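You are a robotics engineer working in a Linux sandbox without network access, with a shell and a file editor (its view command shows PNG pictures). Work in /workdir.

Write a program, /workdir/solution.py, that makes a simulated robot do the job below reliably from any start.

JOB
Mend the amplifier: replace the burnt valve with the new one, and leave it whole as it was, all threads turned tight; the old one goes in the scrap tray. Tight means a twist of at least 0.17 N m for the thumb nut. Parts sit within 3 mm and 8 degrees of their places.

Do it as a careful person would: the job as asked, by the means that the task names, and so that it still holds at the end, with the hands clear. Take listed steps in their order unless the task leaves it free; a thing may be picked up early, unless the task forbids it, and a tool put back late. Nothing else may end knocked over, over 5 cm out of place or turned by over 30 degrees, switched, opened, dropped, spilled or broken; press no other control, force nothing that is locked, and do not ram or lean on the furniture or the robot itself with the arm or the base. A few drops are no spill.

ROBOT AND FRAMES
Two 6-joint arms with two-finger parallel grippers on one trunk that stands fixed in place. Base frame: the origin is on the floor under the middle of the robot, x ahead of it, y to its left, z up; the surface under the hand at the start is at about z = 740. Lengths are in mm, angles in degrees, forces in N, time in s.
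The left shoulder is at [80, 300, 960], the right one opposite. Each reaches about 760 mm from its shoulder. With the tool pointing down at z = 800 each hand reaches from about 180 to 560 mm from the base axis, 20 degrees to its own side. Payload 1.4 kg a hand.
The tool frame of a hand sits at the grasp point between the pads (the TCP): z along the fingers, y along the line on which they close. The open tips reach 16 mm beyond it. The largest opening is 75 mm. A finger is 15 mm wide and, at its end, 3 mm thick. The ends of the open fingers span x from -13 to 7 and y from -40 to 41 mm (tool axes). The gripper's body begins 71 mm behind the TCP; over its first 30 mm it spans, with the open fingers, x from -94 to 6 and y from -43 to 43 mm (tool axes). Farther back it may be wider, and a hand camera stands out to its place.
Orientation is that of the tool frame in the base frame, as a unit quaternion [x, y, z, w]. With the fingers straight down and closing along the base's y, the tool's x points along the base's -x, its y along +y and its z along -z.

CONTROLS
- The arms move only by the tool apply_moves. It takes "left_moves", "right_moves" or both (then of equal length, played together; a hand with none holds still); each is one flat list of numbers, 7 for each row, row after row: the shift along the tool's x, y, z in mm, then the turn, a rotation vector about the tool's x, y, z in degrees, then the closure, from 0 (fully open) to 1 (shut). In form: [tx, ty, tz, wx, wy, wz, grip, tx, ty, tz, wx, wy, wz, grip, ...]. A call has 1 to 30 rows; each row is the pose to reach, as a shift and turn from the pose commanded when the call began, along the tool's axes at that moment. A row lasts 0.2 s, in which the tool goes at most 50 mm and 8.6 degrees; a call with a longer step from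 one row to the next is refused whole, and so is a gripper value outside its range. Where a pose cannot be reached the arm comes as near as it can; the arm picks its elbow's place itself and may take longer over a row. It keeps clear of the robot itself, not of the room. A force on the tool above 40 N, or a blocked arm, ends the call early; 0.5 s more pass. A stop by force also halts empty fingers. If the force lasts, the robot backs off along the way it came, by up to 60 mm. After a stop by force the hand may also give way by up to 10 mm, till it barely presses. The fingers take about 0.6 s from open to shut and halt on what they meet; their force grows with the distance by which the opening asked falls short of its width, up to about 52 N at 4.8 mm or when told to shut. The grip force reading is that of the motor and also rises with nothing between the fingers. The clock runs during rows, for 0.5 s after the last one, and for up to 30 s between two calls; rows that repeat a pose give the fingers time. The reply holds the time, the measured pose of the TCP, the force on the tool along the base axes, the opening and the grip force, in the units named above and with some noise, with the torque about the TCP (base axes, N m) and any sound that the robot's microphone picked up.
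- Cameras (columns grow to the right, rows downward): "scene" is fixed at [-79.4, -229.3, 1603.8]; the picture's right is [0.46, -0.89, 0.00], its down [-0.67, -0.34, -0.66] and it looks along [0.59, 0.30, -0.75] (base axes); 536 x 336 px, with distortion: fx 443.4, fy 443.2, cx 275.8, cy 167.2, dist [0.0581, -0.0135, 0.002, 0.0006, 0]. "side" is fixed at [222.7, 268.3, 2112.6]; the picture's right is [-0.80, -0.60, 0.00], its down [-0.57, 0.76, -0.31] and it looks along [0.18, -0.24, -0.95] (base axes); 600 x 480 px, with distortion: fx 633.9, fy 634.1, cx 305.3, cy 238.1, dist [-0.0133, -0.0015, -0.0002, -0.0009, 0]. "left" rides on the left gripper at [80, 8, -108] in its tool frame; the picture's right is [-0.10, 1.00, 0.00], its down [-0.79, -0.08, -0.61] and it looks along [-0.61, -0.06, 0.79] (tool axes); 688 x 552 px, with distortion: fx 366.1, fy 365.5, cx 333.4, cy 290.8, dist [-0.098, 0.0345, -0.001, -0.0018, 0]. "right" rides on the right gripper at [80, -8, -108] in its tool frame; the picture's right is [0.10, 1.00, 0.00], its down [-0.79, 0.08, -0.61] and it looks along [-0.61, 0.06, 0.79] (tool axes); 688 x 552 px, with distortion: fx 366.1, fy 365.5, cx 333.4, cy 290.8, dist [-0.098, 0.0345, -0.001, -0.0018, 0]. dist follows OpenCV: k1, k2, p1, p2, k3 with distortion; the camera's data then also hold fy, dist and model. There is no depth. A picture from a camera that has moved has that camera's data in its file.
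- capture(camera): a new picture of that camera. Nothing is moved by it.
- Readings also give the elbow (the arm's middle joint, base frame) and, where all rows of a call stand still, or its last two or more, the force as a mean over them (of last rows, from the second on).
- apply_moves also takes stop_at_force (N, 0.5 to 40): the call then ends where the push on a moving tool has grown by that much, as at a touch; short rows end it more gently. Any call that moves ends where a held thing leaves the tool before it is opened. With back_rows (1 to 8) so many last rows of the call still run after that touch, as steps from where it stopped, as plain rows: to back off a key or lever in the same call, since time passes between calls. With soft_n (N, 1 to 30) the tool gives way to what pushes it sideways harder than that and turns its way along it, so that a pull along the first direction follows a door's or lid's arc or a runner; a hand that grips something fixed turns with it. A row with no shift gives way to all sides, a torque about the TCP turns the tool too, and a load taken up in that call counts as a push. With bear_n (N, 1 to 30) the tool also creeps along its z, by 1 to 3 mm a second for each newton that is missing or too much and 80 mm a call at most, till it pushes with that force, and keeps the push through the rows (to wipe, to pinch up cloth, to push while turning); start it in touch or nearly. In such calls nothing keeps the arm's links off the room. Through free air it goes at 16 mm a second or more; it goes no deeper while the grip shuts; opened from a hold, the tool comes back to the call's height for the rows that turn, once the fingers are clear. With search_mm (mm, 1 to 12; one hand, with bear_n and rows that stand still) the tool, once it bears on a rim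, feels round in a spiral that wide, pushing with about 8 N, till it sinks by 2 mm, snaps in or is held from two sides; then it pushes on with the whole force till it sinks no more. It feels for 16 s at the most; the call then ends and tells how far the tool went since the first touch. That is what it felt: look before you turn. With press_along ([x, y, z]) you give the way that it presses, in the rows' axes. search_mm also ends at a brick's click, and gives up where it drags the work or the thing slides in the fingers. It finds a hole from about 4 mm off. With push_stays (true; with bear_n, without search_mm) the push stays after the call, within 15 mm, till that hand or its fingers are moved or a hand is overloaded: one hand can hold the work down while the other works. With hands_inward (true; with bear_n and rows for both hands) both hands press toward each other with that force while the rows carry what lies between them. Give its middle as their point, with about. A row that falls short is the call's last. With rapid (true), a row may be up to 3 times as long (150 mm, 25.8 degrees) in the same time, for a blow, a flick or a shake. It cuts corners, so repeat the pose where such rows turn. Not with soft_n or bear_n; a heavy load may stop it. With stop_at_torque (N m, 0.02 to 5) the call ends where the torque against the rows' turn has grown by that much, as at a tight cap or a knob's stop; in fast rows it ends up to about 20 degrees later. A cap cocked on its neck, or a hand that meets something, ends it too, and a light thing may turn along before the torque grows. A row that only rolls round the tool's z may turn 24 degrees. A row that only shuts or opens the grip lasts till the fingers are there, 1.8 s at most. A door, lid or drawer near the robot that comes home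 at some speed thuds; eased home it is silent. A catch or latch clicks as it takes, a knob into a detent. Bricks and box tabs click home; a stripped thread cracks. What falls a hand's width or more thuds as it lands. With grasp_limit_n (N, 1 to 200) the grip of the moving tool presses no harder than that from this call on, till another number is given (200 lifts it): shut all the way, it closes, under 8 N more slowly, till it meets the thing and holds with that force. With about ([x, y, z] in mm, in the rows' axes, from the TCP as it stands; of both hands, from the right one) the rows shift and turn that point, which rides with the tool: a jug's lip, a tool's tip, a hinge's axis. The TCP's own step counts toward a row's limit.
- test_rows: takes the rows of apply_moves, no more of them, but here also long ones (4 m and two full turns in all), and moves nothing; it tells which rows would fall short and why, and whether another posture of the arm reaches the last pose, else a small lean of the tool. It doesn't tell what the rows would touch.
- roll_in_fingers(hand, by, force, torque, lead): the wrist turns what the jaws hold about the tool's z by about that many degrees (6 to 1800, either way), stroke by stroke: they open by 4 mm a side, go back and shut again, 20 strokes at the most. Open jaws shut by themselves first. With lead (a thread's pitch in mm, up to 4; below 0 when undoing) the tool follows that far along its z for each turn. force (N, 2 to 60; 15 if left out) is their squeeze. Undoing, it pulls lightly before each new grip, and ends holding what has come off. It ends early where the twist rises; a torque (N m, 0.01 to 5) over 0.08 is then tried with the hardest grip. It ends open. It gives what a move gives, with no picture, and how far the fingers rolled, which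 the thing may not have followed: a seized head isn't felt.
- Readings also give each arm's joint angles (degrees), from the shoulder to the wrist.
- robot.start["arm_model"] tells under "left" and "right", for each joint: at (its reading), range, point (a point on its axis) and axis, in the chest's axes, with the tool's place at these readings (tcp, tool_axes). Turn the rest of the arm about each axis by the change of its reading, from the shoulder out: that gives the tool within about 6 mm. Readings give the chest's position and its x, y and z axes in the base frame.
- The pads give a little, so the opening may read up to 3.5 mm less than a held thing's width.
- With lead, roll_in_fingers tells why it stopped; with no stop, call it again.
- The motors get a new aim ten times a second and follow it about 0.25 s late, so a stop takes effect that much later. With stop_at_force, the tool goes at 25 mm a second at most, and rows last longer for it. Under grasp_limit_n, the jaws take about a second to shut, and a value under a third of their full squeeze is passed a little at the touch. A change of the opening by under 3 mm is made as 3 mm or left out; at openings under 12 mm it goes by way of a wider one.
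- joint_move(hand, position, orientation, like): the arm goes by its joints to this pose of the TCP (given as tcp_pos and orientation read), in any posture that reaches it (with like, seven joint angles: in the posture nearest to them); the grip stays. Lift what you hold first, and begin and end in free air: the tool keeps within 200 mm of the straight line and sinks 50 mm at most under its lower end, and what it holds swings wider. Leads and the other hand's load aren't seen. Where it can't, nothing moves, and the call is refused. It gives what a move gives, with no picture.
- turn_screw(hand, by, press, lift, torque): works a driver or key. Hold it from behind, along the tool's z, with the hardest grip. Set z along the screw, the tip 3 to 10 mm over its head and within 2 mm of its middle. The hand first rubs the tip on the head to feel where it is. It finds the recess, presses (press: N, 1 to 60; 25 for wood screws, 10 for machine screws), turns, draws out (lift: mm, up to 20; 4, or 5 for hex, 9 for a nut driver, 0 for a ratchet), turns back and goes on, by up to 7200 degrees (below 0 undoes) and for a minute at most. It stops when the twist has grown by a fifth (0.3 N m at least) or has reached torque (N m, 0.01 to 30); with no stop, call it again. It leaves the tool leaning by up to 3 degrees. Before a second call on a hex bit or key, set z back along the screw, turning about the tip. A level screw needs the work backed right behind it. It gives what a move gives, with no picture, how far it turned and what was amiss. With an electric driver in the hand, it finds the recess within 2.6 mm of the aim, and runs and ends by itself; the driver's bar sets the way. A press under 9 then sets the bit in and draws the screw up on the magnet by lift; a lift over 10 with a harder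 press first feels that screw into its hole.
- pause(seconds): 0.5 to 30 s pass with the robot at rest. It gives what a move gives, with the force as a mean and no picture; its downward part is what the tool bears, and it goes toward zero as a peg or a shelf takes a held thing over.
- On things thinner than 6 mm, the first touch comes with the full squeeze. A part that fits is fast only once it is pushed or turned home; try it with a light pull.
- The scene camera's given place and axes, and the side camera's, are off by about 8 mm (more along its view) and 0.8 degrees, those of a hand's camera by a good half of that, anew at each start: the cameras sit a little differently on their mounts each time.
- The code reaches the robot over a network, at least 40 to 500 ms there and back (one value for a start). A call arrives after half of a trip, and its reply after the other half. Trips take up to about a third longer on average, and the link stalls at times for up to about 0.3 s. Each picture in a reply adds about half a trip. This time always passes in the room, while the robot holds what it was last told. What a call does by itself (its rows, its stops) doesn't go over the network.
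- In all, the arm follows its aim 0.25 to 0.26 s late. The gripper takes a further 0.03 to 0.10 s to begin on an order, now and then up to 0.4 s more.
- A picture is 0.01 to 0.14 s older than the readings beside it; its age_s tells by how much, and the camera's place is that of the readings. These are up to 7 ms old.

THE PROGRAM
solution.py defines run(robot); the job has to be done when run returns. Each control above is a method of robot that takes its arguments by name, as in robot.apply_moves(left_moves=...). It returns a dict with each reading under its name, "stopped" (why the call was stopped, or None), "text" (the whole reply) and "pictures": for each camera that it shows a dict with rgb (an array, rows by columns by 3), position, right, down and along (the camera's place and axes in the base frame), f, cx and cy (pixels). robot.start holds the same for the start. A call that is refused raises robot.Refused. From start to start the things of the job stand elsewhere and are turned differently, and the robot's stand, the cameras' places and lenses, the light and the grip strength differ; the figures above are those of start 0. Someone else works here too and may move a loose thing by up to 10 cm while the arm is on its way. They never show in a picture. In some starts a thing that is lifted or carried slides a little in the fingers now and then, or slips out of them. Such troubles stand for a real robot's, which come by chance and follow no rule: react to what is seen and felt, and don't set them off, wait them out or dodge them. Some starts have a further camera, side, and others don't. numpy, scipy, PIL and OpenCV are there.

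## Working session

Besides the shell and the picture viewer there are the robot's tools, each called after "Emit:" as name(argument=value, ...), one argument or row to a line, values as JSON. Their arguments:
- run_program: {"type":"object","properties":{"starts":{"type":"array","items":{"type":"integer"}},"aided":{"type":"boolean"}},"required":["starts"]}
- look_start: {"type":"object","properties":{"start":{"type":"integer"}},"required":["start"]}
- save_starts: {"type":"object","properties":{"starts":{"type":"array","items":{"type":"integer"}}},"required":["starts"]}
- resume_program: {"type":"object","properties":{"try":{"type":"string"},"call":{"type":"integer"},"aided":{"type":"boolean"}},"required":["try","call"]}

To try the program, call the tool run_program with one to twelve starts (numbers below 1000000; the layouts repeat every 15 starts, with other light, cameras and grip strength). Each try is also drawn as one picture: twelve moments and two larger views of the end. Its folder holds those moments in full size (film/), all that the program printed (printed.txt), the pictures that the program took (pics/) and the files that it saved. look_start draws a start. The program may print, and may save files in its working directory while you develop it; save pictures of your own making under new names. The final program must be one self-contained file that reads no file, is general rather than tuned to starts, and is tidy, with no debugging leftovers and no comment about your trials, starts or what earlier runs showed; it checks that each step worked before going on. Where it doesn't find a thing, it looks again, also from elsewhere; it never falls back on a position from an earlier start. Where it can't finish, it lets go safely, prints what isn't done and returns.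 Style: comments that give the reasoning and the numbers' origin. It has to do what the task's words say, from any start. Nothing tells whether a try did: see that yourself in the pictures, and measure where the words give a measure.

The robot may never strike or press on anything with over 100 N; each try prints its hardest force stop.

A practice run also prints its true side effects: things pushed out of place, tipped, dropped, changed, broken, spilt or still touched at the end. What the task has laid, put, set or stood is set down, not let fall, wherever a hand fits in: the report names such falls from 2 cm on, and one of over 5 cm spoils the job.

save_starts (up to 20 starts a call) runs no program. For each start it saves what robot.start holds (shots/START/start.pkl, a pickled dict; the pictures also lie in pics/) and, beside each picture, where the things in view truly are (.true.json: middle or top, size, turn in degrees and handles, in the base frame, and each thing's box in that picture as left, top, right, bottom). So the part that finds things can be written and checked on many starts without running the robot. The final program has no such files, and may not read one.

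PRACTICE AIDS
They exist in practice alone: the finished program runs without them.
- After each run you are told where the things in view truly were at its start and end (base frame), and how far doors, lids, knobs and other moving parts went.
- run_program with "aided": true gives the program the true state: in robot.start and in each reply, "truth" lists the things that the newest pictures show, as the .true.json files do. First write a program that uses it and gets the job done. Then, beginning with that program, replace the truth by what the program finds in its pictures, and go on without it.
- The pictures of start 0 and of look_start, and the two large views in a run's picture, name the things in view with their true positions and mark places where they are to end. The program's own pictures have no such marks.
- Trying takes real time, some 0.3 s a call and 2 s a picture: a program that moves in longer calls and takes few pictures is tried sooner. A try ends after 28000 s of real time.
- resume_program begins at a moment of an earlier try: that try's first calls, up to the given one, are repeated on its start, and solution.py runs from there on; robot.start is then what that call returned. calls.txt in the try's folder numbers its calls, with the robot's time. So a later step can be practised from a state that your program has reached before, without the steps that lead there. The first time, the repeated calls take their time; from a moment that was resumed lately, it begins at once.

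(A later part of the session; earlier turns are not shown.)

Emit:
run_program(
  starts=[312,313,314,315,316,317],
)

```text
start 312: the program ran to its end; ended at 1627 s after 640 calls; force stops 0; side effects: none; picture: runs/074_start312/film.png
truly, at the start (base frame, mm): valve cage middle [421.0, 180.0, 860.0], turned -90.0 degrees; preamp valve middle [421.0, 240.0, 821.0], turned -90.0 degrees; new valve middle [346.0, 298.0, 755.0], turned 174.0 degrees; rectifier valve middle [421.0, 120.0, 826.0], turned -90.0 degrees; thumb nut middle [421.0, 281.0, 897.0], turned -90.0 degrees; thumb nut middle [421.0, 79.0, 897.0], turned -90.0 degrees; burnt valve middle [421.0, 180.0, 831.0], turned -90.0 degrees; amp scrap top [557.0, 405.0, 744.0], turned -85.0 degrees; black bobbin middle [427.0, -314.0, 746.0], turned -90.0 degrees; cream bobbin middle [427.0, -196.0, 746.0], turned -90.0 degrees; amplifier volume knob middle [376.0, 170.0, 775.0], turned to -135.0 degrees (shut -135.0, open 135.0); amplifier chassis middle [453.0, 180.0, 822.0], turned -90.0 degrees; amplifier tone knob middle [376.0, 122.0, 775.0], turned to -135.0 degrees (shut -135.0, open 135.0); brass base plate middle [440.0, -58.0, 760.0], turned -90.0 degrees; scrap tray middle [557.0, 405.0, 753.0], turned -85.0 degrees; red bar magnet middle [509.0, -58.0, 752.0], turned -90.0 degrees
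truly, at the end (base frame, mm): valve cage middle [420.0, 180.0, 860.0], turned -90.0 degrees; preamp valve middle [421.0, 240.0, 821.0], turned -90.0 degrees; new valve middle [421.0, 180.0, 831.0], turned -88.0 degrees; rectifier valve middle [421.0, 120.0, 826.0], turned -90.0 degrees; thumb nut middle [421.0, 281.0, 897.0], turned -37.0 degrees; thumb nut middle [421.0, 79.0, 897.0], turned 149.0 degrees; burnt valve middle [563.0, 404.0, 759.0], turned -97.0 degrees; amp scrap top [557.0, 405.0, 744.0], turned -85.0 degrees; black bobbin middle [427.0, -314.0, 746.0], turned -90.0 degrees; amplifier volume knob middle [376.0, 170.0, 775.0], turned to -135.0 degrees (shut -135.0, open 135.0); cream bobbin middle [427.0, -196.0, 746.0], turned -90.0 degrees; amplifier chassis middle [453.0, 180.0, 822.0], turned -90.0 degrees; amplifier tone knob middle [376.0, 122.0, 775.0], turned to -135.0 degrees (shut -135.0, open 135.0); brass base plate middle [440.0, -58.0, 760.0], turned -90.0 degrees; scrap tray middle [557.0, 405.0, 753.0], turned -85.0 degrees; red bar magnet middle [509.0, -58.0, 752.0], turned -90.0 degrees
truly, parts that move: amplifier volume knob turns from -135 (shut) to 135 (open) degrees: -135 at the start, -135 to -135 on the way, -135 at the end; amplifier tone knob turns from -135 (shut) to 135 (open) degrees: -135 at the start, -135 to -135 on the way, -135 at the end
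scrapping the burnt valve: the tray is nowhere to be seen
a nut is tight at 0.33 N m
a nut is tight at 0.39 N m
The amplifier is mended.

start 313: the program ran to its end; ended at 1970 s after 744 calls; force stops 0; side effects: none; picture: runs/074_start313/film.png
truly, at the start (base frame, mm): valve cage middle [425.0, -170.0, 860.0], turned -135.0 degrees; preamp valve middle [467.0, -128.0, 821.0], turned -135.0 degrees; new valve middle [516.0, 58.0, 755.0], turned -18.0 degrees; rectifier valve middle [383.0, -213.0, 826.0], turned -135.0 degrees; thumb nut middle [496.0, -99.0, 897.0], turned -135.0 degrees; thumb nut middle [354.0, -242.0, 897.0], turned -135.0 degrees; burnt valve middle [425.0, -170.0, 831.0], turned -135.0 degrees; amp scrap top [365.0, -39.0, 744.0], turned 108.0 degrees; amplifier chassis middle [448.0, -193.0, 822.0], turned -135.0 degrees; amplifier tone knob middle [352.0, -180.0, 775.0], turned to -135.0 degrees (shut -135.0, open 135.0); red bar magnet middle [319.0, -401.0, 752.0], turned -135.0 degrees; brass base plate middle [270.0, -352.0, 760.0], turned -135.0 degrees; blue bar magnet middle [349.0, -431.0, 752.0], turned -135.0 degrees; amplifier volume knob middle [386.0, -146.0, 775.0], turned to -135.0 degrees (shut -135.0, open 135.0); bass pickup cover middle [395.0, -482.0, 750.0], turned -135.0 degrees; scrap tray middle [365.0, -39.0, 753.0], turned 108.0 degrees
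truly, at the end (base frame, mm): valve cage middle [424.0, -171.0, 860.0], turned -135.0 degrees; preamp valve middle [467.0, -128.0, 821.0], turned -135.0 degrees; new valve middle [425.0, -170.0, 831.0], turned -136.0 degrees; rectifier valve middle [383.0, -213.0, 826.0], turned -135.0 degrees; thumb nut middle [496.0, -99.0, 897.0], turned -86.0 degrees; thumb nut middle [354.0, -242.0, 897.0], turned -94.0 degrees; burnt valve middle [357.0, -43.0, 759.0], turned -68.0 degrees; amp scrap top [365.0, -39.0, 744.0], turned 108.0 degrees; brass base plate middle [270.0, -352.0, 760.0], turned -135.0 degrees; amplifier tone knob middle [352.0, -180.0, 775.0], turned to -135.0 degrees (shut -135.0, open 135.0); red bar magnet middle [319.0, -401.0, 752.0], turned -135.0 degrees; blue bar magnet middle [349.0, -431.0, 752.0], turned -135.0 degrees; amplifier chassis middle [448.0, -193.0, 822.0], turned -135.0 degrees; amplifier volume knob middle [386.0, -146.0, 775.0], turned to -135.0 degrees (shut -135.0, open 135.0); bass pickup cover middle [395.0, -482.0, 750.0], turned -135.0 degrees; cream bobbin middle [163.0, -441.0, 746.0], turned -135.0 degrees
truly, parts that move: amplifier tone knob turns from -135 (shut) to 135 (open) degrees: -135 at the start, -135 to -135 on the way, -135 at the end; amplifier volume knob turns from -135 (shut) to 135 (open) degrees: -135 at the start, -135 to -135 on the way, -135 at the end
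a nut is tight at 0.39 N m
a nut is tight at 0.34 N m
The amplifier is mended.

start 314: the program ran to its end; ended at 1786 s after 664 calls; force stops 0; side effects: none; picture: runs/074_start314/film.png
truly, at the start (base frame, mm): valve cage middle [425.0, -170.0, 860.0], turned -135.0 degrees; preamp valve middle [467.0, -128.0, 821.0], turned -135.0 degrees; new valve middle [403.0, -17.0, 755.0], turned 137.0 degrees; rectifier valve middle [383.0, -213.0, 826.0], turned -135.0 degrees; thumb nut middle [496.0, -99.0, 897.0], turned -135.0 degrees; thumb nut middle [354.0, -242.0, 897.0], turned -135.0 degrees; burnt valve middle [425.0, -170.0, 831.0], turned -135.0 degrees; amp scrap top [632.0, -56.0, 744.0], turned -161.0 degrees; amplifier chassis middle [448.0, -193.0, 822.0], turned -135.0 degrees; amplifier tone knob middle [352.0, -180.0, 775.0], turned to -135.0 degrees (shut -135.0, open 135.0); red bar magnet middle [319.0, -401.0, 752.0], turned -135.0 degrees; amplifier volume knob middle [386.0, -146.0, 775.0], turned to -135.0 degrees (shut -135.0, open 135.0); brass base plate middle [270.0, -352.0, 760.0], turned -135.0 degrees; blue bar magnet middle [349.0, -431.0, 752.0], turned -135.0 degrees; bass pickup cover middle [395.0, -482.0, 750.0], turned -135.0 degrees; cream bobbin middle [163.0, -441.0, 746.0], turned -135.0 degrees
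truly, at the end (base frame, mm): valve cage middle [424.0, -170.0, 860.0], turned -135.0 degrees; preamp valve middle [467.0, -128.0, 821.0], turned -135.0 degrees; new valve middle [425.0, -170.0, 831.0], turned -136.0 degrees; rectifier valve middle [383.0, -213.0, 826.0], turned -135.0 degrees; thumb nut middle [496.0, -99.0, 897.0], turned 162.0 degrees; thumb nut middle [354.0, -242.0, 897.0], turned -89.0 degrees; burnt valve middle [638.0, -43.0, 759.0], turned -154.0 degrees; amp scrap top [632.0, -56.0, 744.0], turned -161.0 degrees; brass base plate middle [270.0, -352.0, 760.0], turned -135.0 degrees; amplifier tone knob middle [352.0, -180.0, 775.0], turned to -135.0 degrees (shut -135.0, open 135.0); red bar magnet middle [319.0, -401.0, 752.0], turned -135.0 degrees; amplifier volume knob middle [386.0, -146.0, 775.0], turned to -135.0 degrees (shut -135.0, open 135.0); blue bar magnet middle [349.0, -431.0, 752.0], turned -135.0 degrees; amplifier chassis middle [448.0, -193.0, 822.0], turned -135.0 degrees; cream bobbin middle [163.0, -441.0, 746.0], turned -135.0 degrees; bass pickup cover middle [395.0, -482.0, 750.0], turned -135.0 degrees
truly, parts that move: amplifier tone knob turns from -135 (shut) to 135 (open) degrees: -135 at the start, -135 to -135 on the way, -135 at the end; amplifier volume knob turns from -135 (shut) to 135 (open) degrees: -135 at the start, -135 to -135 on the way, -135 at the end
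a nut is tight at 0.31 N m
a nut is tight at 0.31 N m
The amplifier is mended.

start 315: the program ran to its end; ended at 1926 s after 657 calls; force stops 0; side effects: none; picture: runs/074_start315/film.png
truly, at the start (base frame, mm): valve cage middle [425.0, -170.0, 860.0], turned -135.0 degrees; preamp valve middle [467.0, -128.0, 821.0], turned -135.0 degrees; new valve middle [414.0, -79.0, 755.0], turned 144.0 degrees; rectifier valve middle [383.0, -213.0, 826.0], turned -135.0 degrees; thumb nut middle [496.0, -99.0, 897.0], turned -135.0 degrees; thumb nut middle [354.0, -242.0, 897.0], turned -135.0 degrees; burnt valve middle [425.0, -170.0, 831.0], turned -135.0 degrees; amp scrap top [660.0, -9.0, 744.0], turned 168.0 degrees; amplifier chassis middle [448.0, -193.0, 822.0], turned -135.0 degrees; amplifier tone knob middle [352.0, -180.0, 775.0], turned to -135.0 degrees (shut -135.0, open 135.0); red bar magnet middle [319.0, -401.0, 752.0], turned -135.0 degrees; blue bar magnet middle [349.0, -431.0, 752.0], turned -135.0 degrees; brass base plate middle [270.0, -352.0, 760.0], turned -135.0 degrees; amplifier volume knob middle [386.0, -146.0, 775.0], turned to -135.0 degrees (shut -135.0, open 135.0); bass pickup cover middle [395.0, -482.0, 750.0], turned -135.0 degrees; cream bobbin middle [163.0, -441.0, 746.0], turned -135.0 degrees
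truly, at the end (base frame, mm): valve cage middle [424.0, -170.0, 860.0], turned -135.0 degrees; preamp valve middle [467.0, -128.0, 821.0], turned -135.0 degrees; new valve middle [425.0, -170.0, 831.0], turned -138.0 degrees; rectifier valve middle [383.0, -213.0, 826.0], turned -135.0 degrees; thumb nut middle [496.0, -99.0, 897.0], turned -142.0 degrees; thumb nut middle [354.0, -242.0, 897.0], turned -85.0 degrees; burnt valve middle [662.0, -2.0, 759.0], turned 165.0 degrees; amp scrap top [660.0, -9.0, 744.0], turned 168.0 degrees; brass base plate middle [270.0, -352.0, 760.0], turned -135.0 degrees; amplifier tone knob middle [352.0, -180.0, 775.0], turned to -135.0 degrees (shut -135.0, open 135.0); red bar magnet middle [319.0, -401.0, 752.0], turned -135.0 degrees; amplifier chassis middle [448.0, -193.0, 822.0], turned -135.0 degrees; amplifier volume knob middle [386.0, -146.0, 775.0], turned to -135.0 degrees (shut -135.0, open 135.0); blue bar magnet middle [349.0, -431.0, 752.0], turned -135.0 degrees; bass pickup cover middle [395.0, -482.0, 750.0], turned -135.0 degrees; cream bobbin middle [163.0, -441.0, 746.0], turned -135.0 degrees
truly, parts that move: amplifier tone knob turns from -135 (shut) to 135 (open) degrees: -135 at the start, -135 to -135 on the way, -135 at the end; amplifier volume knob turns from -135 (shut) to 135 (open) degrees: -135 at the start, -135 to -135 on the way, -135 at the end
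screwing on a nut: the nut is not where it should be
a nut is tight at 0.35 N m
a nut is tight at 0.34 N m
The amplifier is mended.

start 316: the program ran to its end; ended at 1884 s after 670 calls; force stops 0; side effects: none; picture: runs/074_start316/film.png
truly, at the start (base frame, mm): valve cage middle [425.0, -170.0, 860.0], turned -135.0 degrees; preamp valve middle [467.0, -128.0, 821.0], turned -135.0 degrees; new valve middle [393.0, -86.0, 755.0], turned 156.0 degrees; rectifier valve middle [383.0, -213.0, 826.0], turned -135.0 degrees; thumb nut middle [496.0, -99.0, 897.0], turned -135.0 degrees; thumb nut middle [354.0, -242.0, 897.0], turned -135.0 degrees; burnt valve middle [425.0, -170.0, 831.0], turned -135.0 degrees; amp scrap top [657.0, -69.0, 744.0], turned -112.0 degrees; amplifier chassis middle [448.0, -193.0, 822.0], turned -135.0 degrees; amplifier tone knob middle [352.0, -180.0, 775.0], turned to -135.0 degrees (shut -135.0, open 135.0); red bar magnet middle [319.0, -401.0, 752.0], turned -135.0 degrees; blue bar magnet middle [349.0, -431.0, 752.0], turned -135.0 degrees; brass base plate middle [270.0, -352.0, 760.0], turned -135.0 degrees; amplifier volume knob middle [386.0, -146.0, 775.0], turned to -135.0 degrees (shut -135.0, open 135.0); bass pickup cover middle [395.0, -482.0, 750.0], turned -135.0 degrees; cream bobbin middle [163.0, -441.0, 746.0], turned -135.0 degrees
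truly, at the end (base frame, mm): valve cage middle [424.0, -171.0, 860.0], turned -135.0 degrees; preamp valve middle [467.0, -128.0, 821.0], turned -135.0 degrees; new valve middle [425.0, -170.0, 831.0], turned -133.0 degrees; rectifier valve middle [383.0, -213.0, 826.0], turned -135.0 degrees; thumb nut middle [496.0, -99.0, 897.0], turned 174.0 degrees; thumb nut middle [354.0, -242.0, 897.0], turned -88.0 degrees; burnt valve middle [672.0, -63.0, 759.0], turned 44.0 degrees; amp scrap top [657.0, -69.0, 744.0], turned -112.0 degrees; brass base plate middle [270.0, -352.0, 760.0], turned -135.0 degrees; amplifier tone knob middle [352.0, -180.0, 775.0], turned to -135.0 degrees (shut -135.0, open 135.0); red bar magnet middle [319.0, -401.0, 752.0], turned -135.0 degrees; blue bar magnet middle [349.0, -431.0, 752.0], turned -135.0 degrees; amplifier volume knob middle [386.0, -146.0, 775.0], turned to -135.0 degrees (shut -135.0, open 135.0); amplifier chassis middle [448.0, -193.0, 822.0], turned -135.0 degrees; bass pickup cover middle [395.0, -482.0, 750.0], turned -135.0 degrees; cream bobbin middle [163.0, -441.0, 746.0], turned -135.0 degrees
truly, parts that move: amplifier tone knob turns from -135 (shut) to 135 (open) degrees: -135 at the start, -135 to -135 on the way, -135 at the end; amplifier volume knob turns from -135 (shut) to 135 (open) degrees: -135 at the start, -135 to -135 on the way, -135 at the end
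a nut is tight at 0.35 N m
a nut is tight at 0.42 N m
The amplifier is mended.

start 317: the program ran to its end; ended at 2303 s after 862 calls; force stops 0; side effects: none; picture: runs/074_start317/film.png
truly, at the start (base frame, mm): valve cage middle [460.0, -206.0, 860.0], turned -135.0 degrees; preamp valve middle [503.0, -163.0, 821.0], turned -135.0 degrees; new valve middle [447.0, -79.0, 755.0], turned 66.0 degrees; rectifier valve middle [418.0, -248.0, 826.0], turned -135.0 degrees; thumb nut middle [532.0, -134.0, 897.0], turned -135.0 degrees; thumb nut middle [389.0, -277.0, 897.0], turned -135.0 degrees; burnt valve middle [460.0, -206.0, 831.0], turned -135.0 degrees; amp scrap top [526.0, 56.0, 744.0], turned 101.0 degrees; brass base plate middle [305.0, -387.0, 760.0], turned -135.0 degrees; amplifier tone knob middle [387.0, -215.0, 775.0], turned to -135.0 degrees (shut -135.0, open 135.0); red bar magnet middle [354.0, -436.0, 752.0], turned -135.0 degrees; amplifier volume knob middle [421.0, -181.0, 775.0], turned to -135.0 degrees (shut -135.0, open 135.0); amplifier chassis middle [483.0, -228.0, 822.0], turned -135.0 degrees; blue bar magnet middle [384.0, -466.0, 752.0], turned -135.0 degrees; cream bobbin middle [199.0, -476.0, 746.0], turned -135.0 degrees; bass pickup cover middle [430.0, -518.0, 750.0], turned -135.0 degrees
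truly, at the end (base frame, mm): valve cage middle [459.0, -206.0, 860.0], turned -135.0 degrees; preamp valve middle [503.0, -163.0, 821.0], turned -135.0 degrees; new valve middle [460.0, -206.0, 831.0], turned -136.0 degrees; rectifier valve middle [418.0, -248.0, 826.0], turned -135.0 degrees; thumb nut middle [532.0, -134.0, 897.0], turned 171.0 degrees; thumb nut middle [389.0, -277.0, 897.0], turned 129.0 degrees; burnt valve middle [529.0, 52.0, 759.0], turned 65.0 degrees; amp scrap top [526.0, 56.0, 744.0], turned 101.0 degrees; amplifier tone knob middle [387.0, -215.0, 775.0], turned to -135.0 degrees (shut -135.0, open 135.0); brass base plate middle [305.0, -387.0, 760.0], turned -135.0 degrees; amplifier volume knob middle [421.0, -181.0, 775.0], turned to -135.0 degrees (shut -135.0, open 135.0); red bar magnet middle [354.0, -436.0, 752.0], turned -135.0 degrees; amplifier chassis middle [483.0, -228.0, 822.0], turned -135.0 degrees; blue bar magnet middle [384.0, -466.0, 752.0], turned -135.0 degrees; cream bobbin middle [199.0, -476.0, 746.0], turned -135.0 degrees; bass pickup cover middle [430.0, -518.0, 750.0], turned -135.0 degrees
truly, parts that move: amplifier tone knob turns from -135 (shut) to 135 (open) degrees: -135 at the start, -135 to -135 on the way, -135 at the end; amplifier volume knob turns from -135 (shut) to 135 (open) degrees: -135 at the start, -135 to -135 on the way, -135 at the end
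fitting the new valve: no grip on the new valve that brings its line to the dot
screwing on a nut: the nut is not where it should be
a nut is tight at 0.42 N m
a nut is tight at 0.40 N m
The amplifier is mended.
```

Emit:
run_program(
  starts=[318,319,320,321,322,323],
)

```text
start 318: the program ran to its end; ended at 1984 s after 705 calls; force stops 0; side effects: none; picture: runs/075_start318/film.png
truly, at the start (base frame, mm): valve cage middle [471.0, 130.0, 860.0], turned -90.0 degrees; preamp valve middle [471.0, 190.0, 821.0], turned -90.0 degrees; new valve middle [363.0, 336.0, 755.0], turned -65.0 degrees; rectifier valve middle [471.0, 70.0, 826.0], turned -90.0 degrees; thumb nut middle [471.0, 231.0, 897.0], turned -90.0 degrees; thumb nut middle [471.0, 29.0, 897.0], turned -90.0 degrees; burnt valve middle [471.0, 130.0, 831.0], turned -90.0 degrees; amp scrap top [587.0, 348.0, 744.0], turned -104.0 degrees; cream bobbin middle [477.0, -246.0, 746.0], turned -90.0 degrees; black bobbin middle [477.0, -364.0, 746.0], turned -90.0 degrees; amplifier volume knob middle [426.0, 120.0, 775.0], turned to -135.0 degrees (shut -135.0, open 135.0); amplifier chassis middle [503.0, 130.0, 822.0], turned -90.0 degrees; scrap tray middle [587.0, 348.0, 753.0], turned -104.0 degrees; brass base plate middle [490.0, -108.0, 760.0], turned -90.0 degrees; amplifier tone knob middle [426.0, 72.0, 775.0], turned to -135.0 degrees (shut -135.0, open 135.0); red bar magnet middle [559.0, -108.0, 752.0], turned -90.0 degrees
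truly, at the end (base frame, mm): valve cage middle [470.0, 130.0, 860.0], turned -90.0 degrees; preamp valve middle [471.0, 190.0, 821.0], turned -90.0 degrees; new valve middle [471.0, 130.0, 831.0], turned -90.0 degrees; rectifier valve middle [471.0, 70.0, 826.0], turned -90.0 degrees; thumb nut middle [471.0, 231.0, 897.0], turned -99.0 degrees; thumb nut middle [471.0, 29.0, 897.0], turned -161.0 degrees; burnt valve middle [601.0, 351.0, 759.0], turned -105.0 degrees; amp scrap top [587.0, 348.0, 744.0], turned -104.0 degrees; cream bobbin middle [477.0, -246.0, 746.0], turned -90.0 degrees; black bobbin middle [477.0, -364.0, 746.0], turned -90.0 degrees; amplifier volume knob middle [426.0, 120.0, 775.0], turned to -135.0 degrees (shut -135.0, open 135.0); brass base plate middle [490.0, -108.0, 760.0], turned -90.0 degrees; amplifier chassis middle [503.0, 130.0, 822.0], turned -90.0 degrees; amplifier tone knob middle [426.0, 72.0, 775.0], turned to -135.0 degrees (shut -135.0, open 135.0); red bar magnet middle [559.0, -108.0, 752.0], turned -90.0 degrees; scrap tray middle [587.0, 348.0, 753.0], turned -104.0 degrees
truly, parts that move: amplifier volume knob turns from -135 (shut) to 135 (open) degrees: -135 at the start, -135 to -135 on the way, -135 at the end; amplifier tone knob turns from -135 (shut) to 135 (open) degrees: -135 at the start, -135 to -135 on the way, -135 at the end
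putting back the cage: the cage doesn't come down
a nut is tight at 0.38 N m
a nut is tight at 0.41 N m
The amplifier is mended.

start 319: the program ran to its end; ended at 1622 s after 600 calls; force stops 0; side effects: none; picture: runs/075_start319/film.png
truly, at the start (base frame, mm): valve cage middle [471.0, 230.0, 860.0], turned -90.0 degrees; preamp valve middle [471.0, 290.0, 821.0], turned -90.0 degrees; new valve middle [394.0, 358.0, 755.0], turned 175.0 degrees; rectifier valve middle [471.0, 170.0, 826.0], turned -90.0 degrees; thumb nut middle [471.0, 331.0, 897.0], turned -90.0 degrees; thumb nut middle [471.0, 129.0, 897.0], turned -90.0 degrees; burnt valve middle [471.0, 230.0, 831.0], turned -90.0 degrees; amp scrap top [545.0, 430.0, 744.0], turned -93.0 degrees; black bobbin middle [477.0, -264.0, 746.0], turned -90.0 degrees; cream bobbin middle [477.0, -146.0, 746.0], turned -90.0 degrees; brass base plate middle [490.0, -8.0, 760.0], turned -90.0 degrees; red bar magnet middle [559.0, -8.0, 752.0], turned -90.0 degrees; blue bar magnet middle [601.0, -8.0, 752.0], turned -90.0 degrees; bass pickup cover middle [670.0, -12.0, 750.0], turned -90.0 degrees; scrap tray middle [545.0, 430.0, 753.0], turned -93.0 degrees; amplifier volume knob middle [426.0, 220.0, 775.0], turned to -135.0 degrees (shut -135.0, open 135.0)
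truly, at the end (base frame, mm): valve cage middle [470.0, 230.0, 860.0], turned -90.0 degrees; preamp valve middle [471.0, 290.0, 821.0], turned -90.0 degrees; new valve middle [471.0, 230.0, 831.0], turned -90.0 degrees; rectifier valve middle [471.0, 170.0, 826.0], turned -90.0 degrees; thumb nut middle [471.0, 331.0, 897.0], turned -162.0 degrees; thumb nut middle [471.0, 129.0, 897.0], turned -118.0 degrees; burnt valve middle [535.0, 414.0, 759.0], turned 76.0 degrees; amp scrap top [545.0, 430.0, 744.0], turned -93.0 degrees; amplifier volume knob middle [426.0, 220.0, 775.0], turned to -135.0 degrees (shut -135.0, open 135.0); black bobbin middle [477.0, -264.0, 746.0], turned -90.0 degrees; amplifier tone knob middle [426.0, 172.0, 775.0], turned to -135.0 degrees (shut -135.0, open 135.0); amplifier chassis middle [503.0, 230.0, 822.0], turned -90.0 degrees; cream bobbin middle [477.0, -146.0, 746.0], turned -90.0 degrees; scrap tray middle [545.0, 430.0, 753.0], turned -93.0 degrees; brass base plate middle [490.0, -8.0, 760.0], turned -90.0 degrees; red bar magnet middle [559.0, -8.0, 752.0], turned -90.0 degrees
truly, parts that move: amplifier volume knob turns from -135 (shut) to 135 (open) degrees: -135 at the start, -135 to -135 on the way, -135 at the end; amplifier tone knob turns from -135 (shut) to 135 (open) degrees: -135 at the start, -135 to -135 on the way, -135 at the end
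a nut is tight at 0.43 N m
a nut is tight at 0.30 N m
The amplifier is mended.

start 320: the program ran to its end; ended at 1715 s after 645 calls; force stops 0; side effects: none; picture: runs/075_start320/film.png
truly, at the start (base frame, mm): valve cage middle [471.0, 130.0, 860.0], turned -90.0 degrees; preamp valve middle [471.0, 190.0, 821.0], turned -90.0 degrees; new valve middle [397.0, 322.0, 755.0], turned 149.0 degrees; rectifier valve middle [471.0, 70.0, 826.0], turned -90.0 degrees; thumb nut middle [471.0, 231.0, 897.0], turned -90.0 degrees; thumb nut middle [471.0, 29.0, 897.0], turned -90.0 degrees; burnt valve middle [471.0, 130.0, 831.0], turned -90.0 degrees; amp scrap top [608.0, 340.0, 744.0], turned -99.0 degrees; cream bobbin middle [477.0, -246.0, 746.0], turned -90.0 degrees; black bobbin middle [477.0, -364.0, 746.0], turned -90.0 degrees; amplifier volume knob middle [426.0, 120.0, 775.0], turned to -135.0 degrees (shut -135.0, open 135.0); amplifier chassis middle [503.0, 130.0, 822.0], turned -90.0 degrees; brass base plate middle [490.0, -108.0, 760.0], turned -90.0 degrees; scrap tray middle [608.0, 340.0, 753.0], turned -99.0 degrees; amplifier tone knob middle [426.0, 72.0, 775.0], turned to -135.0 degrees (shut -135.0, open 135.0); red bar magnet middle [559.0, -108.0, 752.0], turned -90.0 degrees
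truly, at the end (base frame, mm): valve cage middle [470.0, 130.0, 860.0], turned -90.0 degrees; preamp valve middle [471.0, 190.0, 821.0], turned -90.0 degrees; new valve middle [471.0, 130.0, 831.0], turned -90.0 degrees; rectifier valve middle [471.0, 70.0, 826.0], turned -90.0 degrees; thumb nut middle [471.0, 231.0, 897.0], turned -23.0 degrees; thumb nut middle [471.0, 29.0, 897.0], turned -130.0 degrees; burnt valve middle [624.0, 341.0, 759.0], turned -105.0 degrees; amp scrap top [608.0, 340.0, 744.0], turned -99.0 degrees; cream bobbin middle [477.0, -246.0, 746.0], turned -90.0 degrees; black bobbin middle [477.0, -364.0, 746.0], turned -90.0 degrees; amplifier volume knob middle [426.0, 120.0, 775.0], turned to -135.0 degrees (shut -135.0, open 135.0); brass base plate middle [490.0, -108.0, 760.0], turned -90.0 degrees; amplifier chassis middle [503.0, 130.0, 822.0], turned -90.0 degrees; amplifier tone knob middle [426.0, 72.0, 775.0], turned to -135.0 degrees (shut -135.0, open 135.0); red bar magnet middle [559.0, -108.0, 752.0], turned -90.0 degrees; blue bar magnet middle [601.0, -108.0, 752.0], turned -90.0 degrees
truly, parts that move: amplifier volume knob turns from -135 (shut) to 135 (open) degrees: -135 at the start, -135 to -135 on the way, -135 at the end; amplifier tone knob turns from -135 (shut) to 135 (open) degrees: -135 at the start, -135 to -135 on the way, -135 at the end
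a nut is tight at 0.39 N m
a nut is tight at 0.38 N m
The amplifier is mended.

start 321: the program ran to its end; ended at 1712 s after 666 calls; force stops 0; side effects: none; picture: runs/075_start321/film.png
truly, at the start (base frame, mm): valve cage middle [425.0, -170.0, 860.0], turned -135.0 degrees; preamp valve middle [467.0, -128.0, 821.0], turned -135.0 degrees; new valve middle [345.0, -95.0, 755.0], turned 157.0 degrees; rectifier valve middle [383.0, -213.0, 826.0], turned -135.0 degrees; thumb nut middle [496.0, -99.0, 897.0], turned -135.0 degrees; thumb nut middle [354.0, -242.0, 897.0], turned -135.0 degrees; burnt valve middle [425.0, -170.0, 831.0], turned -135.0 degrees; amp scrap top [641.0, -47.0, 744.0], turned -164.0 degrees; amplifier chassis middle [448.0, -193.0, 822.0], turned -135.0 degrees; amplifier tone knob middle [352.0, -180.0, 775.0], turned to -135.0 degrees (shut -135.0, open 135.0); red bar magnet middle [319.0, -401.0, 752.0], turned -135.0 degrees; amplifier volume knob middle [386.0, -146.0, 775.0], turned to -135.0 degrees (shut -135.0, open 135.0); brass base plate middle [270.0, -352.0, 760.0], turned -135.0 degrees; blue bar magnet middle [349.0, -431.0, 752.0], turned -135.0 degrees; bass pickup cover middle [395.0, -482.0, 750.0], turned -135.0 degrees; cream bobbin middle [163.0, -441.0, 746.0], turned -135.0 degrees
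truly, at the end (base frame, mm): valve cage middle [424.0, -171.0, 860.0], turned -135.0 degrees; preamp valve middle [467.0, -128.0, 821.0], turned -135.0 degrees; new valve middle [425.0, -170.0, 831.0], turned -135.0 degrees; rectifier valve middle [383.0, -213.0, 826.0], turned -135.0 degrees; thumb nut middle [496.0, -99.0, 897.0], turned -151.0 degrees; thumb nut middle [354.0, -242.0, 897.0], turned -87.0 degrees; burnt valve middle [659.0, -26.0, 759.0], turned -163.0 degrees; amp scrap top [641.0, -47.0, 744.0], turned -164.0 degrees; brass base plate middle [270.0, -352.0, 760.0], turned -135.0 degrees; amplifier tone knob middle [352.0, -180.0, 775.0], turned to -135.0 degrees (shut -135.0, open 135.0); red bar magnet middle [319.0, -401.0, 752.0], turned -135.0 degrees; blue bar magnet middle [349.0, -431.0, 752.0], turned -135.0 degrees; amplifier chassis middle [448.0, -193.0, 822.0], turned -135.0 degrees; amplifier volume knob middle [386.0, -146.0, 775.0], turned to -135.0 degrees (shut -135.0, open 135.0); bass pickup cover middle [395.0, -482.0, 750.0], turned -135.0 degrees; cream bobbin middle [163.0, -441.0, 746.0], turned -135.0 degrees
truly, parts that move: amplifier tone knob turns from -135 (shut) to 135 (open) degrees: -135 at the start, -135 to -135 on the way, -135 at the end; amplifier volume knob turns from -135 (shut) to 135 (open) degrees: -135 at the start, -135 to -135 on the way, -135 at the end
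a nut is tight at 0.35 N m
a nut is tight at 0.31 N m
The amplifier is mended.

start 322: the program ran to its end; ended at 1867 s after 684 calls; force stops 0; side effects: none; picture: runs/075_start322/film.png
truly, at the start (base frame, mm): valve cage middle [425.0, -170.0, 860.0], turned -135.0 degrees; preamp valve middle [467.0, -128.0, 821.0], turned -135.0 degrees; new valve middle [408.0, -69.0, 755.0], turned -117.0 degrees; rectifier valve middle [383.0, -213.0, 826.0], turned -135.0 degrees; thumb nut middle [496.0, -99.0, 897.0], turned -135.0 degrees; thumb nut middle [354.0, -242.0, 897.0], turned -135.0 degrees; burnt valve middle [425.0, -170.0, 831.0], turned -135.0 degrees; amp scrap top [608.0, 20.0, 744.0], turned 18.0 degrees; amplifier chassis middle [448.0, -193.0, 822.0], turned -135.0 degrees; amplifier tone knob middle [352.0, -180.0, 775.0], turned to -135.0 degrees (shut -135.0, open 135.0); red bar magnet middle [319.0, -401.0, 752.0], turned -135.0 degrees; amplifier volume knob middle [386.0, -146.0, 775.0], turned to -135.0 degrees (shut -135.0, open 135.0); brass base plate middle [270.0, -352.0, 760.0], turned -135.0 degrees; blue bar magnet middle [349.0, -431.0, 752.0], turned -135.0 degrees; bass pickup cover middle [395.0, -482.0, 750.0], turned -135.0 degrees; cream bobbin middle [163.0, -441.0, 746.0], turned -135.0 degrees
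truly, at the end (base frame, mm): valve cage middle [424.0, -170.0, 860.0], turned -135.0 degrees; preamp valve middle [467.0, -128.0, 821.0], turned -135.0 degrees; new valve middle [425.0, -170.0, 831.0], turned -136.0 degrees; rectifier valve middle [383.0, -213.0, 826.0], turned -135.0 degrees; thumb nut middle [496.0, -99.0, 897.0], turned -122.0 degrees; thumb nut middle [354.0, -242.0, 897.0], turned -87.0 degrees; burnt valve middle [612.0, 27.0, 759.0], turned -180.0 degrees; amp scrap top [608.0, 20.0, 744.0], turned 18.0 degrees; brass base plate middle [270.0, -352.0, 760.0], turned -135.0 degrees; amplifier tone knob middle [352.0, -180.0, 775.0], turned to -135.0 degrees (shut -135.0, open 135.0); red bar magnet middle [319.0, -401.0, 752.0], turned -135.0 degrees; amplifier chassis middle [448.0, -193.0, 822.0], turned -135.0 degrees; amplifier volume knob middle [386.0, -146.0, 775.0], turned to -135.0 degrees (shut -135.0, open 135.0); blue bar magnet middle [349.0, -431.0, 752.0], turned -135.0 degrees; bass pickup cover middle [395.0, -482.0, 750.0], turned -135.0 degrees; cream bobbin middle [163.0, -441.0, 746.0], turned -135.0 degrees
truly, parts that move: amplifier tone knob turns from -135 (shut) to 135 (open) degrees: -135 at the start, -135 to -135 on the way, -135 at the end; amplifier volume knob turns from -135 (shut) to 135 (open) degrees: -135 at the start, -135 to -135 on the way, -135 at the end
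a nut is tight at 0.37 N m
a nut is tight at 0.39 N m
The amplifier is mended.

start 323: the program ran to its end; ended at 1574 s after 649 calls; force stops 0; side effects: none; picture: runs/075_start323/film.png
truly, at the start (base frame, mm): valve cage middle [425.0, -170.0, 860.0], turned -135.0 degrees; preamp valve middle [467.0, -128.0, 821.0], turned -135.0 degrees; new valve middle [504.0, 4.0, 755.0], turned -35.0 degrees; rectifier valve middle [383.0, -213.0, 826.0], turned -135.0 degrees; thumb nut middle [496.0, -99.0, 897.0], turned -135.0 degrees; thumb nut middle [354.0, -242.0, 897.0], turned -135.0 degrees; burnt valve middle [425.0, -170.0, 831.0], turned -135.0 degrees; amp scrap top [654.0, -72.0, 744.0], turned -120.0 degrees; amplifier chassis middle [448.0, -193.0, 822.0], turned -135.0 degrees; amplifier tone knob middle [352.0, -180.0, 775.0], turned to -135.0 degrees (shut -135.0, open 135.0); red bar magnet middle [319.0, -401.0, 752.0], turned -135.0 degrees; amplifier volume knob middle [386.0, -146.0, 775.0], turned to -135.0 degrees (shut -135.0, open 135.0); brass base plate middle [270.0, -352.0, 760.0], turned -135.0 degrees; blue bar magnet middle [349.0, -431.0, 752.0], turned -135.0 degrees; bass pickup cover middle [395.0, -482.0, 750.0], turned -135.0 degrees; cream bobbin middle [163.0, -441.0, 746.0], turned -135.0 degrees
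truly, at the end (base frame, mm): valve cage middle [424.0, -171.0, 860.0], turned -135.0 degrees; preamp valve middle [467.0, -128.0, 821.0], turned -135.0 degrees; new valve middle [425.0, -170.0, 831.0], turned -132.0 degrees; rectifier valve middle [383.0, -213.0, 826.0], turned -135.0 degrees; thumb nut middle [496.0, -99.0, 897.0], turned -165.0 degrees; thumb nut middle [354.0, -242.0, 897.0], turned -53.0 degrees; burnt valve middle [675.0, -58.0, 759.0], turned 55.0 degrees; amp scrap top [654.0, -72.0, 744.0], turned -120.0 degrees; amplifier tone knob middle [352.0, -180.0, 775.0], turned to -135.0 degrees (shut -135.0, open 135.0); brass base plate middle [270.0, -352.0, 760.0], turned -135.0 degrees; red bar magnet middle [319.0, -401.0, 752.0], turned -135.0 degrees; amplifier chassis middle [448.0, -193.0, 822.0], turned -135.0 degrees; amplifier volume knob middle [386.0, -146.0, 775.0], turned to -135.0 degrees (shut -135.0, open 135.0); blue bar magnet middle [349.0, -431.0, 752.0], turned -135.0 degrees; bass pickup cover middle [395.0, -482.0, 750.0], turned -135.0 degrees; cream bobbin middle [163.0, -441.0, 746.0], turned -135.0 degrees
truly, parts that move: amplifier tone knob turns from -135 (shut) to 135 (open) degrees: -135 at the start, -135 to -135 on the way, -135 at the end; amplifier volume knob turns from -135 (shut) to 135 (open) degrees: -135 at the start, -135 to -135 on the way, -135 at the end
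a nut is tight at 0.34 N m
a nut is tight at 0.39 N m
The amplifier is mended.
```

```bash
cd /workdir && md5sum solution.py dev/final_ctx15.py && python3 -m py_compile solution.py && echo ok && ls runs | tail -14
```

```text
8bc9173abd275608791293f13f7fcd0a  solution.py
8bc9173abd275608791293f13f7fcd0a  dev/final_ctx15.py
ok
073_start309
073_start310
074_start312
074_start313
074_start314
074_start315
074_start316
074_start317
075_start318
075_start319
075_start320
075_start321
075_start322
075_start323
```

View /workdir/runs/075_start318/film.png

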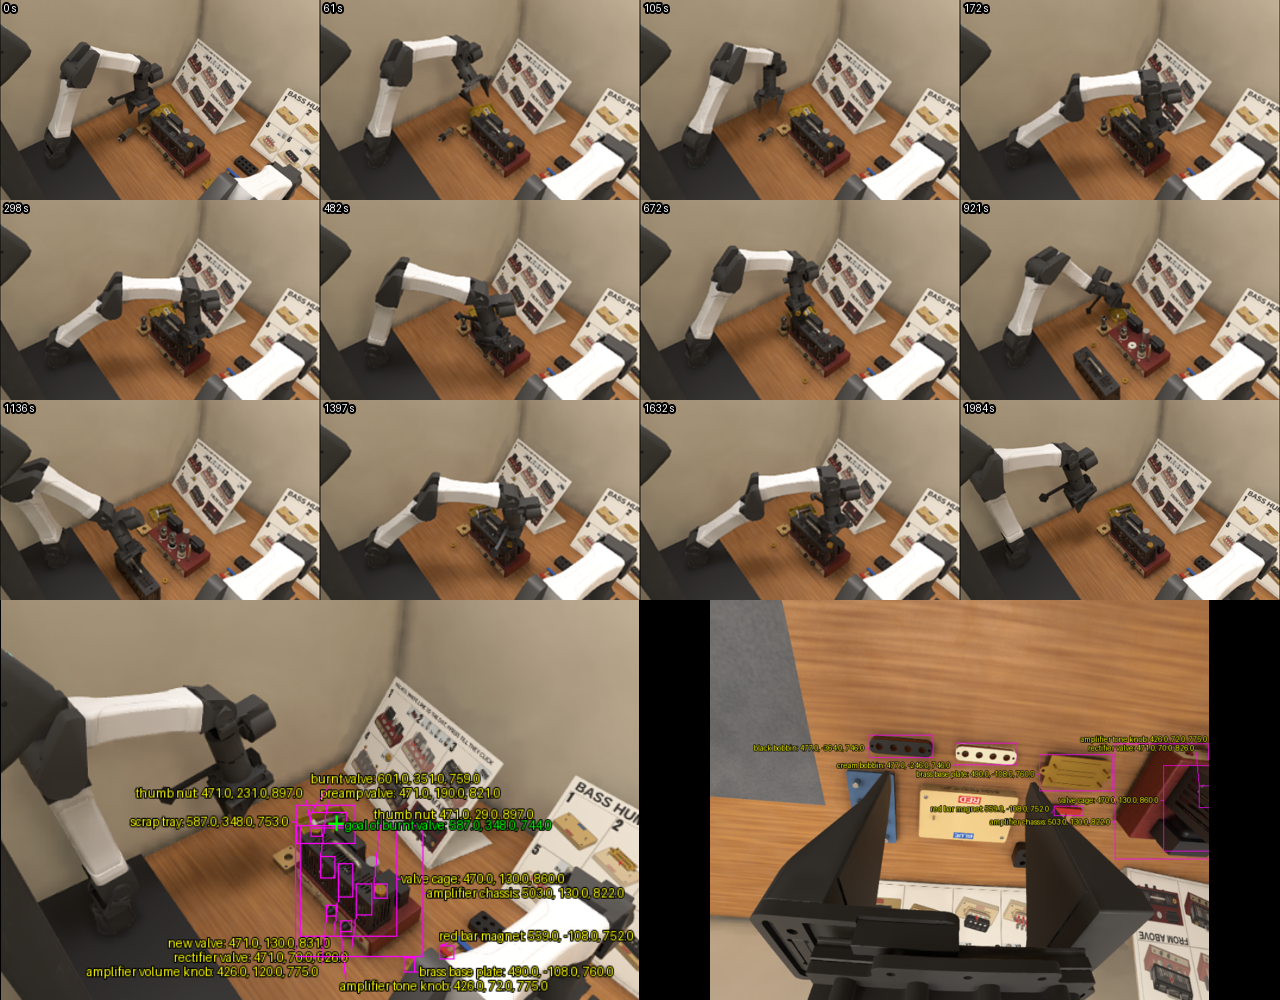

